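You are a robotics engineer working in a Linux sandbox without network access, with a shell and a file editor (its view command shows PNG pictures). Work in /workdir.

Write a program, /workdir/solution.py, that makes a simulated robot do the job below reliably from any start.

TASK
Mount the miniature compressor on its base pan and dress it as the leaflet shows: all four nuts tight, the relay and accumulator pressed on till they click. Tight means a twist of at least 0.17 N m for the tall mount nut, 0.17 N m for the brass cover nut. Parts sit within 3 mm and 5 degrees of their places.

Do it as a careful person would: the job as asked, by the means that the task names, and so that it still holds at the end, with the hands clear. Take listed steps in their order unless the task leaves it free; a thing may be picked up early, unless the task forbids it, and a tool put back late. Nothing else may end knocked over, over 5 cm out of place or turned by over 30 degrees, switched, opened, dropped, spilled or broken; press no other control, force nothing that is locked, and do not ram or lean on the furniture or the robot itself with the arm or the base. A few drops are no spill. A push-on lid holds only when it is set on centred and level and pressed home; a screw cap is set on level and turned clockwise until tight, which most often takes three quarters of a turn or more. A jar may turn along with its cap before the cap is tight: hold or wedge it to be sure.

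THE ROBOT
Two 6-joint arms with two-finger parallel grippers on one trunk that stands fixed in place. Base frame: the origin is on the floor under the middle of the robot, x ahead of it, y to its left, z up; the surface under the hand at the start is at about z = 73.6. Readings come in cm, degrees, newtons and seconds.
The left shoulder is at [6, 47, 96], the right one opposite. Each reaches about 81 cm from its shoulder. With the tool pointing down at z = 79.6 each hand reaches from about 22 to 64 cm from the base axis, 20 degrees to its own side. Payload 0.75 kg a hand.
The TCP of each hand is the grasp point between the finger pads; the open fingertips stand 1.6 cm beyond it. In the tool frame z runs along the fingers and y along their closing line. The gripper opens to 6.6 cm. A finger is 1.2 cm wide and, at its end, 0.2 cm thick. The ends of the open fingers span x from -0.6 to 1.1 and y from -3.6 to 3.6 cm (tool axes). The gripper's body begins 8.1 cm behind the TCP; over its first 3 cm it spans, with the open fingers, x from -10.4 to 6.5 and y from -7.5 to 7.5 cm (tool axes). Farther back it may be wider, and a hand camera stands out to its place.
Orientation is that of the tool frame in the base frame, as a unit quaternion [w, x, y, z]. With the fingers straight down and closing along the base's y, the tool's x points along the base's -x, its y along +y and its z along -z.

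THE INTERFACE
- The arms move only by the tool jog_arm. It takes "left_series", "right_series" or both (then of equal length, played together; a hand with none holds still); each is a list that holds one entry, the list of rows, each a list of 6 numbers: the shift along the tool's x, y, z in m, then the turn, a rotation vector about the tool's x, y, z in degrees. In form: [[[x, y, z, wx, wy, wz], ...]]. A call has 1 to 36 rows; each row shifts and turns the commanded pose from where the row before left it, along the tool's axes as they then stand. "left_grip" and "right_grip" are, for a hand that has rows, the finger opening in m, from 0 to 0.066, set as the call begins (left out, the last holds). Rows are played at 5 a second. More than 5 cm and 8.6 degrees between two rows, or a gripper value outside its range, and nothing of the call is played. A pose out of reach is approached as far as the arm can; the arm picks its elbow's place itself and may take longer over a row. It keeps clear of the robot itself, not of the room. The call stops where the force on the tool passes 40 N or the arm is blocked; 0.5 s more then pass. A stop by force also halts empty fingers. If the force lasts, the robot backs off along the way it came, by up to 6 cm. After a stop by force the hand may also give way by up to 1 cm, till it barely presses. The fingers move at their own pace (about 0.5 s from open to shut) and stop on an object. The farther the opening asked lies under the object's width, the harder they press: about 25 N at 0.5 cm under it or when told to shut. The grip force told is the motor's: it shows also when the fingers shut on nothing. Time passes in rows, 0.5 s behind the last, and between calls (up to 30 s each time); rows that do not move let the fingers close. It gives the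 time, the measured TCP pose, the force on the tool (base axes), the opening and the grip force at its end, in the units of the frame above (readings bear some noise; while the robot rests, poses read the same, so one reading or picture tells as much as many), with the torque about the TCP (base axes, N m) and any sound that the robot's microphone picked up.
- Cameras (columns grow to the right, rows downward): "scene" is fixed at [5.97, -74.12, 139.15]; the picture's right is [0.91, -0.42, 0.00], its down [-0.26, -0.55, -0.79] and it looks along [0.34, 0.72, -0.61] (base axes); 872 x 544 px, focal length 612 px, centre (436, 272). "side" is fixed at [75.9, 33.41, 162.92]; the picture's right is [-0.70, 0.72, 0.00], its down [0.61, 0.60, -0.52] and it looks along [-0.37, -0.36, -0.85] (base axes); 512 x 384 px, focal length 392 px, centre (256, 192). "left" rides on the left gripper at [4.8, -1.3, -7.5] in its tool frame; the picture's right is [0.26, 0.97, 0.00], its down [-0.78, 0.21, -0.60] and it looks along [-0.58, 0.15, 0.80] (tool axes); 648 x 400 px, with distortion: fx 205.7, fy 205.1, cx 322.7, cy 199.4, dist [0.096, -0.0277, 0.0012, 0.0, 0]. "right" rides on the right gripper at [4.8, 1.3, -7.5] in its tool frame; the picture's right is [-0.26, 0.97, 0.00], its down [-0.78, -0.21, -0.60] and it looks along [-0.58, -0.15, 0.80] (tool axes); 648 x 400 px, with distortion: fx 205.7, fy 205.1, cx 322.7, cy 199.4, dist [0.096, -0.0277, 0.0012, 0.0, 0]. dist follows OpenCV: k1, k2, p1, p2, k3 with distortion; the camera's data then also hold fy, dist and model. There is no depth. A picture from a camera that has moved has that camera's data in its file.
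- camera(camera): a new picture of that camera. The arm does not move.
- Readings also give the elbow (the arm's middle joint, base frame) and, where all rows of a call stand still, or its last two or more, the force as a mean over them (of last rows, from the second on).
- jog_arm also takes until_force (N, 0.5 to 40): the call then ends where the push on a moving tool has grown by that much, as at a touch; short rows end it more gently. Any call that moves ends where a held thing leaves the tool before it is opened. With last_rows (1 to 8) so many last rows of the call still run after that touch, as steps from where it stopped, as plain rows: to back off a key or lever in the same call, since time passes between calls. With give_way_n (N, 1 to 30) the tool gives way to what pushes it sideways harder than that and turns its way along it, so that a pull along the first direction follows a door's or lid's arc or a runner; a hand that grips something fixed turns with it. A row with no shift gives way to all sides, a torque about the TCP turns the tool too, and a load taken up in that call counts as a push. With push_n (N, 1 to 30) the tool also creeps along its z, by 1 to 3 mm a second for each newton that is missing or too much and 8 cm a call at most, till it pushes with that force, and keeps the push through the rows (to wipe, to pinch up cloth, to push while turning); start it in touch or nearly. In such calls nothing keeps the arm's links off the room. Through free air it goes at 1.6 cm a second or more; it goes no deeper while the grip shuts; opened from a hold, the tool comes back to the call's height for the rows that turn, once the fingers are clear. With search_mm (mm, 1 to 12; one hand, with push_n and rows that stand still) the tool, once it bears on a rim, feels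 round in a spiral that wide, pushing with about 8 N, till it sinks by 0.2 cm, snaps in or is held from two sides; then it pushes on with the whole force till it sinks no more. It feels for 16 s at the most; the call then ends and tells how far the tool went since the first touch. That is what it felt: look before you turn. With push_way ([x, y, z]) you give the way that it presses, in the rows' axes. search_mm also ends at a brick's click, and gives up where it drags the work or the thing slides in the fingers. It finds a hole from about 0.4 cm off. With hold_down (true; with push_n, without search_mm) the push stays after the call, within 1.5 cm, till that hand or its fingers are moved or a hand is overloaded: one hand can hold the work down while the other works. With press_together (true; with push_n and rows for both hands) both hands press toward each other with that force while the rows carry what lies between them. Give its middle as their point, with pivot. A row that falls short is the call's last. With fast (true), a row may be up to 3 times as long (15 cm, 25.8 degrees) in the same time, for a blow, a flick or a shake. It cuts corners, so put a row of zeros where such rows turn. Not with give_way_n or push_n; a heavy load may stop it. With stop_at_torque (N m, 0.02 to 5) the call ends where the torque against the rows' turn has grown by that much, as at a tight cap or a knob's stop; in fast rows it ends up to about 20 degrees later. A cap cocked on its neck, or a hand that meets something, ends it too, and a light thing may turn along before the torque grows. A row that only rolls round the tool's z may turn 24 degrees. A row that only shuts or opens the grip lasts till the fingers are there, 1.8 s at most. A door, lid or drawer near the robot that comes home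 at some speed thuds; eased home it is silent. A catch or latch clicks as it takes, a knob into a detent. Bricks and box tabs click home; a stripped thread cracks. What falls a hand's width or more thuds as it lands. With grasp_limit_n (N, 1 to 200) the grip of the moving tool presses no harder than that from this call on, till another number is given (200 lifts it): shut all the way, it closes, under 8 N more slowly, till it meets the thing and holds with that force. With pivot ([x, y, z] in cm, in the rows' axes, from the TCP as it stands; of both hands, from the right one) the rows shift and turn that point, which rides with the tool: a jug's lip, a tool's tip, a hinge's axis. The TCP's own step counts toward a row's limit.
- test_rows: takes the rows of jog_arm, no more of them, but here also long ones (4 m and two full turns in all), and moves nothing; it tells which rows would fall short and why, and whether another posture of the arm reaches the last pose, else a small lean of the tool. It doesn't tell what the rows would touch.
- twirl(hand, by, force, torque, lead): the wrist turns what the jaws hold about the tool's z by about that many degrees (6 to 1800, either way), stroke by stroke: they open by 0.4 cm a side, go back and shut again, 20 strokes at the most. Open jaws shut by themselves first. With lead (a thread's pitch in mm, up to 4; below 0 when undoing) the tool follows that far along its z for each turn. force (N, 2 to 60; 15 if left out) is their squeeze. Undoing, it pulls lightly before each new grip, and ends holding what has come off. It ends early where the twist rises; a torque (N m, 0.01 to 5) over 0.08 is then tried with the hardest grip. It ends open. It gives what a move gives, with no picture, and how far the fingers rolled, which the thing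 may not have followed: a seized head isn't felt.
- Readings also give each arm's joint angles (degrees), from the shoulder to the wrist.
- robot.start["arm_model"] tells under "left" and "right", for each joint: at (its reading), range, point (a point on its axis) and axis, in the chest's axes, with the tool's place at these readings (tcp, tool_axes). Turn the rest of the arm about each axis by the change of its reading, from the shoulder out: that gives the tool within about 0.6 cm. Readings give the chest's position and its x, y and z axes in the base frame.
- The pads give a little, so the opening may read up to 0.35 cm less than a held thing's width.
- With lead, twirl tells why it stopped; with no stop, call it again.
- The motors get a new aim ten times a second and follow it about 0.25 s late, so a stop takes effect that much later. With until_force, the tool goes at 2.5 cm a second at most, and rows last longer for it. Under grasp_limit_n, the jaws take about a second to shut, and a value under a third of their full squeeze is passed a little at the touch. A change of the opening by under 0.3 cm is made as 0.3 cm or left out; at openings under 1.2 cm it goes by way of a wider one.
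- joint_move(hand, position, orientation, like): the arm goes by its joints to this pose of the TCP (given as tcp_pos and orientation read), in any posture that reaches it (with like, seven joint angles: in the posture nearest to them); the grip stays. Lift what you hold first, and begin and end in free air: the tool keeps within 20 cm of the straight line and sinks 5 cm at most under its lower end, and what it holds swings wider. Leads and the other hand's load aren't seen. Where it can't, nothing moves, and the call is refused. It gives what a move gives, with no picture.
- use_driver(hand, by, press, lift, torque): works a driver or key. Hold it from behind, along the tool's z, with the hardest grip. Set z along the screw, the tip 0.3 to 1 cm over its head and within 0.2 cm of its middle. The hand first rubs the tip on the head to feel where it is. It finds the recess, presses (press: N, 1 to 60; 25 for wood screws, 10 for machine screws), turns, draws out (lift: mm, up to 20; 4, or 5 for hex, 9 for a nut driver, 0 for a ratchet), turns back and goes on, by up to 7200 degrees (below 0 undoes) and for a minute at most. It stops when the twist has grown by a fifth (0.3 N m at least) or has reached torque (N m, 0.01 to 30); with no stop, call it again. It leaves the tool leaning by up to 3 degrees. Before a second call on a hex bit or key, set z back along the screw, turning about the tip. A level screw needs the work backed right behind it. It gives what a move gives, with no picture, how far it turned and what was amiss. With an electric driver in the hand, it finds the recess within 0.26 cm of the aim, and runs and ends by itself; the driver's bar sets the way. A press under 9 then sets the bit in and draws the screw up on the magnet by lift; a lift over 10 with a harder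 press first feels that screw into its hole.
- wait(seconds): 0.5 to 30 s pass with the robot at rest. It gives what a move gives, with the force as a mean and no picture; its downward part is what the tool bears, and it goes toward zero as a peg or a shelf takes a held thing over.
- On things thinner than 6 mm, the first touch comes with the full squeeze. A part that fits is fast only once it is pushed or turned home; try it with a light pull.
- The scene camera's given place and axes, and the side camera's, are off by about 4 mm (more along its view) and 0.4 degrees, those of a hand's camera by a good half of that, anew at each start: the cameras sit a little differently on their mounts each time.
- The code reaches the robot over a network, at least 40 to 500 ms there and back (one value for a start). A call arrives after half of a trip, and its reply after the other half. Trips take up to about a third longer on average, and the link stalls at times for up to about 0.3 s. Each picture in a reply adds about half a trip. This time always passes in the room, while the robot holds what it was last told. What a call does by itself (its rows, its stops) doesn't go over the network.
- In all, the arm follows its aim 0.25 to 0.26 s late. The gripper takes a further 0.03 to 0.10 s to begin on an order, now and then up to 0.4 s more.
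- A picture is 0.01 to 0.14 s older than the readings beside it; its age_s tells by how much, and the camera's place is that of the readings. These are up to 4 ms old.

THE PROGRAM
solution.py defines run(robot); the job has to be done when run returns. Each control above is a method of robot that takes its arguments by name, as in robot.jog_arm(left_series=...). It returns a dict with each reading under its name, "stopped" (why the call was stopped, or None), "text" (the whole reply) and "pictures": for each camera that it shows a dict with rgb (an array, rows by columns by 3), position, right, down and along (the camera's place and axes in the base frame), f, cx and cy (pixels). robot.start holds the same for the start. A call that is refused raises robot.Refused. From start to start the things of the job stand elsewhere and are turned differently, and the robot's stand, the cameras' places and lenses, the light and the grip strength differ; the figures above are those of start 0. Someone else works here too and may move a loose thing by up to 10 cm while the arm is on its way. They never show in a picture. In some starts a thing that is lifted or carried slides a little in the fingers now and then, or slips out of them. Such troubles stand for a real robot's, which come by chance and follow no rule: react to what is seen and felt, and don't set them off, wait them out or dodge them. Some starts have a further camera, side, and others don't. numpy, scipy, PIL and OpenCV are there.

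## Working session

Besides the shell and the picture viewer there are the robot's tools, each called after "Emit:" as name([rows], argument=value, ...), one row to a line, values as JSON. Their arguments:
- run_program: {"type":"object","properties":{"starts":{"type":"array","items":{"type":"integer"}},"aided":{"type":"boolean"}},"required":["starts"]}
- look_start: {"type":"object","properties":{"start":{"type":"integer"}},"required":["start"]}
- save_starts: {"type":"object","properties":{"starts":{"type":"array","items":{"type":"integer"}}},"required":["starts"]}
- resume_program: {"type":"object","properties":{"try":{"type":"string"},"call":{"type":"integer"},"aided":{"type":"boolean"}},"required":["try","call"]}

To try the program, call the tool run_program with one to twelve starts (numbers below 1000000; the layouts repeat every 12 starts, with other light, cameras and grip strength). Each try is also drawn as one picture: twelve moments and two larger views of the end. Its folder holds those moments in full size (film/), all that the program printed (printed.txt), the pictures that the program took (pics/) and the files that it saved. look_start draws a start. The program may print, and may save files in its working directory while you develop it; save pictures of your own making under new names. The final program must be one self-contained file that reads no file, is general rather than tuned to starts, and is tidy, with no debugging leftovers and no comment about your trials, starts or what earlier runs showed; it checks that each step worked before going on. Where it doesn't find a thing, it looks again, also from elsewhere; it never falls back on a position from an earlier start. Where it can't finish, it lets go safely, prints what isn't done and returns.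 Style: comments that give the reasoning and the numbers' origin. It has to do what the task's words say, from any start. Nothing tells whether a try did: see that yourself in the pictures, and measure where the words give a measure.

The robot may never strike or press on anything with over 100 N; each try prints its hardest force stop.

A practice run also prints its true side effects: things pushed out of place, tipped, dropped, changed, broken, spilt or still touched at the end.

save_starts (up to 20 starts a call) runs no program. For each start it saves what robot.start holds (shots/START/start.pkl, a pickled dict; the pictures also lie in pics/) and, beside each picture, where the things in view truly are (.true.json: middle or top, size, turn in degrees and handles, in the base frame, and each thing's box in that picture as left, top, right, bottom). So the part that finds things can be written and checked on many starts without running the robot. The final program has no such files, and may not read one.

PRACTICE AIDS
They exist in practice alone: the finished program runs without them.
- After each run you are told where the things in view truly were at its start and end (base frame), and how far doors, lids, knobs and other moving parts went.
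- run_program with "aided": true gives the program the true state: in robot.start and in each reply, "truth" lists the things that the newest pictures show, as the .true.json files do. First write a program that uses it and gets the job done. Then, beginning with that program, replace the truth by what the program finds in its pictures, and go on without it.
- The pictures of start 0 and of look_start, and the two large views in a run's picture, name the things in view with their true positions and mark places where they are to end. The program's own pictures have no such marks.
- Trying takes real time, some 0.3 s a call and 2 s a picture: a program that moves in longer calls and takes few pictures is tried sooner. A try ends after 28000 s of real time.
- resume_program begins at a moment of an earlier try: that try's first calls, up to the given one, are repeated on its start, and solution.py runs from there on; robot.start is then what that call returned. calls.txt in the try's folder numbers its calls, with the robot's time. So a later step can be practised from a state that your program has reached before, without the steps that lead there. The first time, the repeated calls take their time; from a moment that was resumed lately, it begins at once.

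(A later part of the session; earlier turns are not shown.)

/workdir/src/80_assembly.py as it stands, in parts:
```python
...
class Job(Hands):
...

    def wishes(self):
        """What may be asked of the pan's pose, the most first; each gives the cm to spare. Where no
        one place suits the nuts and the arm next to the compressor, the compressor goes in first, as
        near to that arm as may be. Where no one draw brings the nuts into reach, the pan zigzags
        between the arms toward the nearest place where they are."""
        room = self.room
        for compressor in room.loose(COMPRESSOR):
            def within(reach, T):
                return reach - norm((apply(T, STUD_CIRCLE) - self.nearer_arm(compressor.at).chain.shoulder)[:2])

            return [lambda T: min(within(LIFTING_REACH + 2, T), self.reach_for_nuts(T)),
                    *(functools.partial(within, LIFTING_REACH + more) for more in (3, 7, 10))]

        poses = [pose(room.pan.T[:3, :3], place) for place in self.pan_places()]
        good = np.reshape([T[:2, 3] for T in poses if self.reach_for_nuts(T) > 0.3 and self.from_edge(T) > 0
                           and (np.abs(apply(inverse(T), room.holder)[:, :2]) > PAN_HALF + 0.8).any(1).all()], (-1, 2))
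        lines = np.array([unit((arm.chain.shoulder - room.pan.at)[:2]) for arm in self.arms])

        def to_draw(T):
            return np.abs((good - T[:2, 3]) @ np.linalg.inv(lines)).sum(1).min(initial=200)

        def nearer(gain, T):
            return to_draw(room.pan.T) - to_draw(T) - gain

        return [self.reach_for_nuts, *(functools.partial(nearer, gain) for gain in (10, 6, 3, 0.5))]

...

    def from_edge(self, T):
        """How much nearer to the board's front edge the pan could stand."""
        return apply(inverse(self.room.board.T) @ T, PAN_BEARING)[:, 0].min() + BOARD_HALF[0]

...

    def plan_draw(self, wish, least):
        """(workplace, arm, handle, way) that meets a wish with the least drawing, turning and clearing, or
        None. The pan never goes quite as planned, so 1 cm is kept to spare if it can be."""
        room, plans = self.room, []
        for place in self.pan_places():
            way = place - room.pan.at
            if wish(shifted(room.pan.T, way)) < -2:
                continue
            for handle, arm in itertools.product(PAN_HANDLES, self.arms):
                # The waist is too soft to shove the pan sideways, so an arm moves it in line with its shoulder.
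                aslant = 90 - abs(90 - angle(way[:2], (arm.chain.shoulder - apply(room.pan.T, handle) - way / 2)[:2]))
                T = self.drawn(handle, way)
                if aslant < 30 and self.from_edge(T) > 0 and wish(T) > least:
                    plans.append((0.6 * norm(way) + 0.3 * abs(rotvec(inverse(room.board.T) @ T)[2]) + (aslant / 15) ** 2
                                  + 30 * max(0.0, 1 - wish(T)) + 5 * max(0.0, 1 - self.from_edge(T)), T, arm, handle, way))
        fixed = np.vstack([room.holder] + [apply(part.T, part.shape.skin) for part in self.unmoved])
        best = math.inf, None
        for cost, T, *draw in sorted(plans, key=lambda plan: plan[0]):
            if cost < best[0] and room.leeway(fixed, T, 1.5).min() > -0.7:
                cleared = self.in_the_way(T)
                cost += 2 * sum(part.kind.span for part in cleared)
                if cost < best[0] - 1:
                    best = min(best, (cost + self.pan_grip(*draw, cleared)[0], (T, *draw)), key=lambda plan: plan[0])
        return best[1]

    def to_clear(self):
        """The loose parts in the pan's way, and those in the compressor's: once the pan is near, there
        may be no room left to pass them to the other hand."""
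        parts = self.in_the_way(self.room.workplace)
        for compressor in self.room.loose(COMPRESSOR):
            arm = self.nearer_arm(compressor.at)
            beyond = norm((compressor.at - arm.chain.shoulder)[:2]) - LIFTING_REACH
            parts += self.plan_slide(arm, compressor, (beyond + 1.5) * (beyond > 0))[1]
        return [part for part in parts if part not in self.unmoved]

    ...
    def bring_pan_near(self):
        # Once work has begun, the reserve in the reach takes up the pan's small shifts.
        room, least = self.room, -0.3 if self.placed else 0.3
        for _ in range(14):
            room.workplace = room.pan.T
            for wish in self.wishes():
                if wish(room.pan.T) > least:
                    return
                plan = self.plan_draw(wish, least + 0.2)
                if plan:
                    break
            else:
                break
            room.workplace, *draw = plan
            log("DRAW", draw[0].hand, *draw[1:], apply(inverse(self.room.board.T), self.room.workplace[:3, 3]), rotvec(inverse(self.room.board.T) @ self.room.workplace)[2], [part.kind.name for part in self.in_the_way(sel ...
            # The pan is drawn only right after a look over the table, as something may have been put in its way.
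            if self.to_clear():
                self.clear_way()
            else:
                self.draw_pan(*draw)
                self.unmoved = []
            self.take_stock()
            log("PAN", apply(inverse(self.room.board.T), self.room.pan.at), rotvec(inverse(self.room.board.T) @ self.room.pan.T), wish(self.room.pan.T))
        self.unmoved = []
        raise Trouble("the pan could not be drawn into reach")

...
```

View /workdir/v/m.png

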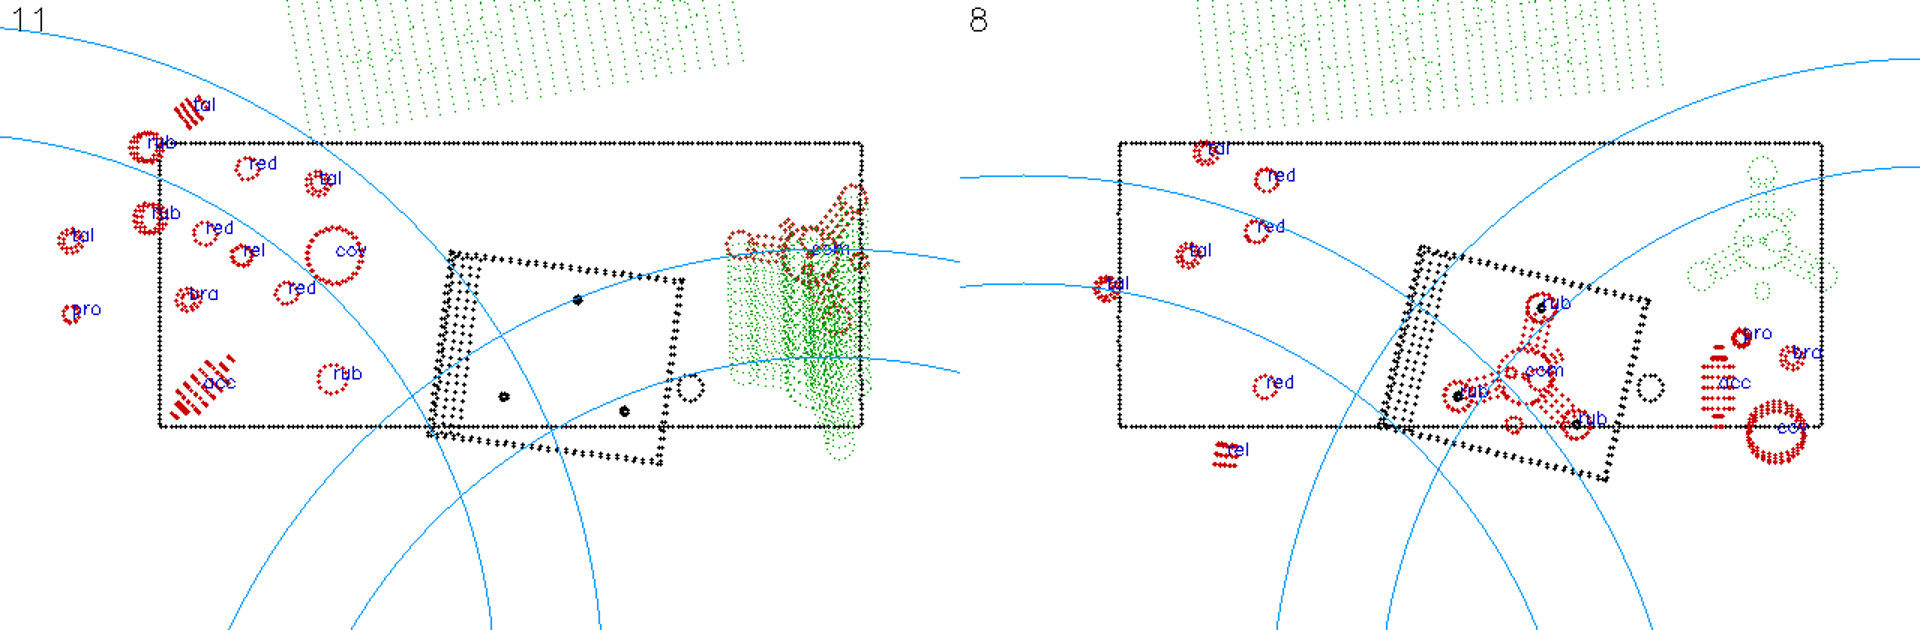

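```bash
cd /workdir && cat > /tmp/e.py <<'EOF'
import re
new=open('src/80_assembly.py').read(); old=open('src_038/80_assembly.py').read()
def sec(t,a,b): i=t.index(a); return t[i:t.index(b,i)]
new=new.replace(sec(new,'    def wishes(self):','    def from_edge'),sec(old,'    def wishes(self):','    def from_edge'))
new=new.replace(sec(new,'    def plan_draw(self','    def to_clear'),sec(old,'    def plan_draw(self','    def to_clear'))
new=new.replace('''        # Once work has begun, the reserve in the reach takes up the pan's small shifts.
        room, least = self.room, -0.3 if self.placed else 0.3
''','''        room = self.room
''').replace('''                if wish(room.pan.T) > least:
                    return
                plan = self.plan_draw(wish, least + 0.2)
''','''                # Once work has begun, the reserve in the reach takes up the pan's small shifts.
                if wish(room.pan.T) > (-0.3 if self.placed else 0.3):
                    return
                plan = self.plan_draw(wish)
''')
open('src/80_assembly.py','w').write(new)
EOF
python3 /tmp/e.py; diff src/80_assembly.py src_038/80_assembly.py; cat dev/tl.py | head -20; ./mk; cd dev; (python3 dry.py 0 1 2 3 4 5 > /tmp/d0.txt 2>&1 &) ; timeout 560 python3 dry.py 6 7 8 9 10 11; cat /tmp/d0.txt
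```

```text
142c142
<         """Move those parts, the big ones first. It ends at one that cannot be moved."""
---
>         """Move those parts, the big ones first. Returns whether that could be done."""
146c146
<                 return
---
>                 return True
151,153c151,153
<                 if self.next_leg(part):
<                     self.put_aside(part)
<                 elif not movable:
---
>                 if not self.next_leg(part):
>                     if movable:
>                         continue
155c155,156
<                     return
---
>                     return False
>                 self.put_aside(part)
193c194
<         for _ in range(14):
---
>         for _ in range(6):
206,209c207
<             # The pan is drawn only right after a look over the table, as something may have been put in its way.
<             if self.to_clear():
<                 self.clear_way()
<             else:
---
>             if self.clear_way():
212c210
<             self.take_stock()
---
>                 self.take_stock()
245c243
<                 if fit.count > 20 and fit.support < (BELIEVED if len(views) > 1 else REFUTED):
---
>                 if fit.count > 20 and fit.support < BELIEVED:
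291c289
<             if fit.count > 45 and fit.support < REFUTED:
---
>             if fit.count > 45 and fit.support < 0.22:
from env import *
import lay,env
NAMES={'mount nut':TALL_NUT,'rubber mount':MOUNT,'bush':BUSH,'relay':RELAY,'brass':BRASS_NUT,'protector':PROTECTOR,'terminal':COVER,'miniature':COMPRESSOR,'accum':ACCUMULATOR}
def case(s):
    arms,V,D=load_views(f'../runs/009_start{s}/views.pkl')
    R=Room(); B,P=pickle.load(open(f'bp{s}.pkl','rb')); R.board=Thing(BOARD,B); R.pan=Thing(PAN,P)
    S=list(lay.things(s).values())
    b=[t for t in S if 'board' in t['name']]; p=[t for t in S if 'base pan' in t['name']]
    Rz=rot_z(heading(B[:3,0]))
    TB=pose(Rz,b[0]['centre'][:2]+[b[0]['foot_top_z'][0]+.9]) if b else pose(Rz,p[0]['centre'][:2]+[p[0]['foot_top_z'][0]])@pose(None,[-3.9,-1.5,0])
    T=[(k,apply(B@inverse(TB),t['handles'][0][:2]+[t['foot_top_z'][0]] if k is COMPRESSOR else t['centre']),t['tilt']) for t in S for n,k in NAMES.items() if n in t['name']]
    return arms,V,D['spots'],R,T
L6 cpu 50 legs 27 looks 128 rel:r0>0 pro:r0>0 [DRAW 2.9 r [ 6. -2.  4.] lean20 1.0 asl11-> [1.4 1.1] -11] mou:l20>20 mou:r20>20! mou:l9>30! mou:l2>20 mou:r20>20! com:r20>20OVER0.4! bus:l10>10 bus:r0>0! bus:l20>20! bus:l1>0L bus:l40>50 bus:r10>10! nut:l0>0 nut:r0>0! nut:l32(4)>30L nut:l50>40 nut:r0>0! nut:l20>20 nut:r0>0! acc:r51(3)>40! pro:r0>0! rel:r0>0! cov:r7>20! bra:r0>0!
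L7 cpu 37 legs 23 looks 100 mou:r20>20! mou:r13>20! mou:l3>20 mou:r0>0! com:r20>20OVER0.6! bus:l30>30 bus:r0>0! bus:l10>10 bus:r10>10! bus:l10>10 bus:r10>10! nut:l10>10 nut:r0>0! nut:l20>20 nut:r0>0! nut:l40>40 nut:r0>0! acc:r42(3)>50! pro:r20>20! rel:l10>10 rel:r10>10! cov:r9>20! bra:r0>0!
L8 cpu 56 legs 33 looks 152 acc:r0>0L [DRAW 1.7 r [-9. -5.  2.] lean0 0.7 asl14-> [-2.2 -3.7] 2] mou:l0>0 mou:r40>40 mou:r10>10! mou:l10>10! mou:l16>40 mou:r40>40 mou:r0>0! com:r10>10OVER0.1! bus:r20>20! bus:l10>10! bus:l20>20 bus:r30>30! nut:l0>0 nut:r30>30 nut:r0>0! nut:l20>20 nut:r30>30 nut:r0>0! nut:l0>0 nut:r30>30 nut:r0>0! acc:r0>0L acc:r40>50! pro:r0>0! rel:l51(3)>40 rel:r30>30 rel:r0>0! cov:r3>20! bra:r15>0L bra:r50>40 bra:r0>0!
L9 cpu 37 legs 23 looks 120 bra:r0>0 pro:r0>0 [DRAW 1.1 r [-9. -5.  2.] lean0 0.9 asl18-> [-5.7 -4.7] -4] mou:l20>20! mou:l10>10! mou:l15>30! SLIDE[-0. -0.]0.0 com:r20>20OVER0.3! bus:l30>30! bus:l10>10! bus:l30>30! nut:l0>0 nut:r30>30 nut:r0>0! nut:l0>0! nut:l0>0 nut:r30>30 nut:r0>0! acc:r43>50! pro:r0>0! rel:l10>10! cov:r0>0! bra:r0>0!
L10 cpu 76 legs 29 looks 136 com:r0>0OVER0.0 acc:r1>0L pro:r0>0 [DRAW 2.0 r [-5. -8.  4.] lean0 1.0 asl3-> [ 1.3 -3.2] -2] mou:r10>10! mou:l4>20! mou:l14>10 mou:r30>30! com:r20>20OVER0.0! bus:l10>10 bus:r10>10! bus:l20>20! bus:l0>0 bus:r10>10! nut:l0>0 nut:r20>20 nut:r0>0! nut:l20>20 nut:r20>20 nut:r0>0! nut:l10>10 nut:r20>20 nut:r0>0! acc:r40(3)>50! pro:r0>0! rel:l0>0 rel:r20>20! cov:r0>0! bra:r0>0!
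L11 cpu 92 legs 45 looks 176 acc:r18>18L acc:l20>20L cov:r8>20 cov:l20>20 bra:r40>40 pro:l30>30 [DRAW 5.6 r [-5. -8.  4.] lean40 0.7 asl6-> [-3.9 -5.7] -17] bra:l0>0 [DRAW 3.1 l [-9.  5.  2.] lean20 0.9 asl19-> [-8.3 -2.3] -20] mou:l30>30 mou:r30>30! mou:l9>20! mou:l15>30 mou:r20>20! SLIDE[-11.  -3.]0.0 com:r40(8)>40OVER0.0 SLIDE[-0. -0.]0.0 com:r40>40(5)OVER6.3! cov:l10>10 nut:l20>20 pro:l0>0 [DRAW 5.3 r [-5. -8.  4.] lean40 0.8 asl178-> [0.9 5.9] -2] acc:l0>0L cov:l0>0 nut:l48>40 nut:l0>0 bra:l0>0 bus:l0>0 rel:l0>0 [DRAW 2.9 l [-5.  5.  4.] lean20 1.0 asl9-> [-8.7 18.8] -20] bus:l0>0! bus:l20>20! bus:l0>0! nut:l0>0! nut:l0>0! nut:l30>30L nut:l40>50(3) nut:l30>30 nut:l0>0! acc:l0>0L acc:l40>50! pro:l0>0! rel:l0>0! cov:l0>0! bra:l0>0!
L0 cpu 52 legs 28 looks 140 cov:r0>0 [DRAW 1.2 r [-9. -9.  2.] lean0 0.9 asl14-> [-1.1 -3. ] -6] mou:l0>0 mou:r20>20! mou:l10>10! mou:l0>0 mou:r20>20! com:r10>10OVER0.2! bus:r0>0! bus:l10>10! bus:l0>0 bus:r20>20! nut:r40>40 nut:r0>0! nut:l12>10L nut:r50>40 nut:r0>0! nut:l0>0 nut:r20>20 nut:r0>0! acc:r41>50! pro:r0>0L pro:r40(3)>50 pro:r0>0! rel:l20>20! cov:r0>0! bra:r40>50 bra:r0>0!
L1 cpu 63 legs 36 looks 152 acc:r29>30L bra:r1>1 [DRAW 4.0 r [-9. -1.  2.] lean30 0.9 asl8-> [-8.1 -3.5] 3] mou:l30>30 mou:r20>20! mou:l19>20! mou:l19>20 mou:r20>20! SLIDE[-7. -6.]0.1 com:r29(5)>30OVER3.1! [DRAW 2.8 r [-9. -7.  2.] lean10 0.7 asl159-> [-0.7  4.7] 1] nut:l1>1 bus:l1>1 rel:l2>1L [DRAW 2.7 l [-5.  5.  4.] lean20 1.0 asl11-> [-8.9 16.6] -19] bus:l1>1! bus:l19>20! bus:l1>1! nut:l1>1! nut:l1>1! nut:l9>10 nut:l1>1! acc:r40>50! pro:r9>10 pro:l30>30 pro:l1>1! rel:l1>30L rel:r40>49 rel:l30>30 rel:l1>1! cov:r9>10 cov:l40>40 cov:l1>1! bra:r10>10 bra:l30>30 bra:l1>1!
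L2 cpu 49 legs 33 looks 144 cov:r0>0 bra:r0>0 [DRAW 1.2 r [-9. -3.  2.] lean0 0.9 asl9-> [-7.9 -4.3] -2] mou:r32>10! mou:l10>10 mou:r20>20! mou:l10>10 mou:r20>20! cov:r30>30 SLIDE[-4. -1.]0.0 com:r20(3)>20OVER0.0! bus:r30>30 bus:r0>0! bus:l30>30! bus:l0>0 bus:r20>20! nut:l10>10 nut:r20>20 nut:r0>0! nut:l20>20 nut:r20>20 nut:r0>0! nut:l20>20 nut:r20>20 nut:r0>0! acc:r42(3)>50! pro:r0>0! rel:l5>0 rel:r40>50L rel:r40>50 rel:r0>0! cov:r30>30! bra:r0>0!
L3 cpu 43 legs 31 looks 140 cov:r6>11 [DRAW 0.9 r [-9. -1.  2.] lean1 0.9 asl18-> [-7. -2.] -0] mou:r20>20! mou:l20>20! mou:l17>40 mou:r20>20! SLIDE[-7. -3.]0.0 com:r30(5)>30OVER0.0! bus:l1>1 bus:r20>19 bus:r1>1! bus:l18>50 bus:l20>20! bus:l0>0L bus:r50>40 bus:r10>10! nut:r30>29 nut:r1>1! nut:l1>1 nut:r20>19 nut:r1>1! nut:l1>1 nut:r20>19 nut:r1>1! acc:r1>0L acc:r40>49! pro:r1>1! rel:l1>1 rel:r20>20! cov:r1>1! bra:r1>1!
L4 cpu 34 legs 25 looks 104 nut:r0>0 [DRAW 1.6 r [-9. -7.  2.] lean0 0.8 asl13-> [ 2.1 -0.1] -1] mou:l30>30 mou:r20>20! mou:r16>10! mou:l10>10 mou:r20>20! com:r10>10OVER0.0! bus:l30>30 bus:r0>0! bus:l10>10 bus:r10>10! bus:l10>10 bus:r10>10! nut:l10>10 nut:r0>0! nut:r0>0! nut:l20>20 nut:r0>0! acc:r24>50! pro:r0>0! rel:l10>10 rel:r10>10! cov:r9>20! bra:r0>0!
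L5 cpu 66 legs 33 looks 148 cov:r40>40 bra:r0>0L pro:r1>1 [DRAW 3.0 r [-9. -1.  2.] lean20 0.9 asl14-> [-8.  -2.8] 1] mou:l20>20 mou:r20>20! mou:l10>20! mou:l1>20 mou:r20>20! SLIDE[-6. -2.]0.0 com:r30(5)>30OVER2.4! bus:l1>1 [DRAW 3.3 r [-9. -5.  2.] lean20 0.8 asl176-> [3. 6.] 1] nut:l1>1 nut:l1>1 rel:l1>1 [DRAW 2.6 l [-5.  5.  4.] lean10 1.0 asl11-> [-8.5 14.5] -5] bus:l1>1! bus:l10>10! bus:l14>20! nut:l1>1! nut:l1>1! nut:l1>1! acc:r42>50! pro:r1>1 pro:l30>30 pro:l1>1! rel:l1>1! cov:r30>30! bra:r0>0L bra:r40>50 bra:l30>30 bra:l1>1!
```

```bash
cd /workdir && ./mk && rm -rf src_039 && cp -r src src_039 && df -h . | tail -1 && cat dev/main.py dev/devlib.py
```

```text
/dev/vda        252G   15G   67G  19% /
def run(robot):
    global LOG; LOG=open('log.txt','w')
    import traceback
    if RESUME: job=restore('/workdir/runs/'+RESUME,robot)
    else: job=Job(Logged(robot)); job.next=0
    if not hasattr(job,'done'): job.done=set(job.placed)
    try:
        for _ in range(23):
            if job.next>=UPTO or not job.open_steps(): break
            r=job.attempt([job.explore,job.bring_pan_near,job.mount_next][min(2,job.next)])
            if job.next==0: log('LACKING',[k.name for k in TINTS if job.room.lacks(k)]); job.attempt(job.complete_kit,r)
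            job.next=job.next+1 if job.next<2 else 2+len(job.done)
            checkpoint(job,str(job.next))
        print('DONE' if not job.open_steps() else 'UPTO',job.robot.n,job.robot.last['clock'],time.process_time())
    except Trouble as t: print('GAVE UP',job.next,t); log('GAVE UP',t)
    except Exception: print(traceback.format_exc()[-600:]); log(traceback.format_exc()); return
    job.withdraw()
import pickle, time, os, sys, traceback
np.set_printoptions(suppress=True, precision=2, linewidth=200)
def dump_views(views, name='views.pkl', **extra):
    out = []
    for v in views:
        out.append(dict(hand=v.arm.hand, told=v.told, opening=v.opening, png=cv2.imencode('.png', v.rgb)[1], focal=v.focal, centre=v.centre, dist=v.dist, mount=v.arm.mount, errors=v.arm.errors))
    pickle.dump(dict(views=out, **extra), open(name, 'wb'))
def load_views(name):
    D = pickle.load(open(name, 'rb')); arms = {}; views = []
    for d in D['views']:
        h = d['hand']
        if h not in arms:
            a = arms[h] = Arm.__new__(Arm); a.hand = h; a.chain = Chain(h, [6, -47 * MIRROR[h], 96]); a.mount = d['mount']; a.set_errors(d['errors'])
        arms[h].opening = d['opening']
        views.append(View(arms[h], dict(rgb=cv2.imdecode(d['png'], 1), f=d['focal'][0], fy=d['focal'][1], cx=d['centre'][0] + .5, cy=d['centre'][1] + .5, dist=d['dist']), d['told']))
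    return [arms[h] for h in HANDS if h in arms], views, D
LOG = None
def log(*a):
    s = ' '.join(f'{x:.2f}' if isinstance(x, (float, np.floating)) else str(x) for x in a)
    if LOG: LOG.write(s + '\n'); LOG.flush()
    else: print(s)
def overlay(fit, size=240, radius=None, centre=None, raw=False):
    ims=[]
    c = fit.T[:3,3] if centre is None else apply(fit.T, centre)
    radius = radius or 1.3*np.linalg.norm(np.vstack([s.corners for s in fit.shape.solids]), axis=1).max()
    for s in fit.sights:
        v=s.view; d=c-v.eye; z=unit(d); x=unit(np.cross(z,UP+[1e-3,0,0])); y=np.cross(z,x)
        a=np.linspace(-radius,radius,size); X,Y=np.meshgrid(a,a)
        im=cv2.remap(v.rgb,v.project(c+X[...,None]*x+Y[...,None]*y).astype(np.float32),None,cv2.INTER_CUBIC)[...,::-1]
        im=(255*(im/255.)**0.75).astype(np.uint8).copy()
        o=Outline(s,fit.shape,fit.T)
        if o.count and not raw:
            g,cl=o.nearest_edges(0.02); r=o.points-v.eye; r=r/(r@z)[:,None]*norm(d)
            for p,ok in zip(r,(cl>0.3)&(abs(g)<0.02+0.7*o.pixel)):
                cv2.circle(im,(int((p@x/radius+1)/2*(size-1)*16),int((p@y/radius+1)/2*(size-1)*16)),14,(0,255,0) if ok else (255,0,255),-1,cv2.LINE_AA,4)
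        ims.append(im)
    return ims
class Logged:
    """Wraps the robot: counts and logs calls."""
    def __init__(self, robot, n=0): self._r=robot; self.start=robot.start; self.Refused=robot.Refused; self.n=n; self.last=robot.start
    def __getstate__(self): return dict(n=self.n)
    def __setstate__(self, s): self.n=s['n']
    def __getattr__(self, name):
        if name.startswith('_'): raise AttributeError(name)
        def call(**kw):
            try: r=getattr(self._r,name)(**kw)
            except self._r.Refused as e: log('   REFUSED',name,str(e)[:300]); raise
            self.n+=1
            if name!='camera':
                self.last=r
                hs=[kw['hand']] if 'hand' in kw else [h for h in HANDS if h+'_series' in kw]
                extra=[l for l in r['text'].split('\n') if l and not l.startswith(('left_','right_','clock','chest','stops so far'))]
                for h in hs: log('     #',self.n,name,h[0],len(kw.get(h+'_series',[[]])[0]),{k:v for k,v in kw.items() if k not in(h+'_series','hand','position','orientation','like')} or '',r['clock'],r[h+'_tcp_pos'],'F',r[h+'_force'],'w',r[h+'_gripper_width'],r[h+'_grip_force'],r['stopped'] or '',' | '.join(extra)[:400])
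            return r
        return call
SNAPS=[0]
def snap(fit):
    SNAPS[0]+=1; os.makedirs('snap',exist_ok=True)
    big=fit.shape is COMPRESSOR.shape
    ims=overlay(fit,360 if big or fit.shape is PAN else 200,10 if big else None,[0,0,4] if big else None)
    if ims: cv2.imwrite(f'snap/{SNAPS[0]:03d}.jpg',np.hstack(ims[:4]))
    return f'snap{SNAPS[0]}'
class _P(pickle.Pickler):
    def persistent_id(self,o):
        if isinstance(o,type) and globals().get(o.__name__) is o: return o.__name__
        if type(o) is Kind: return next(k for k,v in globals().items() if v is o)
        if type(o) is Shape: return next((k if v is o else k+'.shape' for k,v in globals().items() if v is o or (type(v) is Kind and v.shape is o)),None)
class _U(pickle.Unpickler):
    def persistent_load(self,k): return eval(k)
def checkpoint(job,name):
    _P(open(f'ck_{job.robot.n}.pkl','wb')).dump(job); log('CHECKPOINT',name,job.robot.n,'cpu',time.process_time())
def restore(path,robot=None):
    job=_U(open(path,'rb')).load()
    if robot: job.robot.__init__(robot,job.robot.n)
    same=lambda s:next(t for t in STEPS if t.kind is s.kind and norm(t.seat[:3,3]-s.seat[:3,3])<0.3)
    if hasattr(job,'done'): job.done={same(s) for s in job.done}; job.placed={same(s):v for s,v in job.placed.items()}
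    return job
TNAMES={'tall nut':'mount nut','rubber mount':'rubber mount','red bush':'bush','relay':'relay','brass nut':'brass','protector':'protector','cover':'terminal','compressor':'miniature','accumulator':'accum','base pan':'base pan'}
def truth(J,kind,p):
    t=[t for t in getattr(J.robot,'last',{}).get('truth',[]) if TNAMES[kind.name] in t['name']]
    if not t: return ''
    t=min(t,key=lambda t:norm(np.array(t['centre'])-p)); return f"TRUE {t['handles'][0] if 'handles' in t else t['centre']} y{t['yaw']:.0f} t{t['tilt']}"
KEEP=True
def keep(J,part,views):
    if KEEP:
        import io
        b=io.BytesIO(); _P(b).dump((J.room,part)); os.makedirs('close',exist_ok=True); dump_views(views,f'close/{SNAPS[0]:03d}.pkl',room=b.getvalue(),truth=J.robot.last.get('truth'))
    return ''
```

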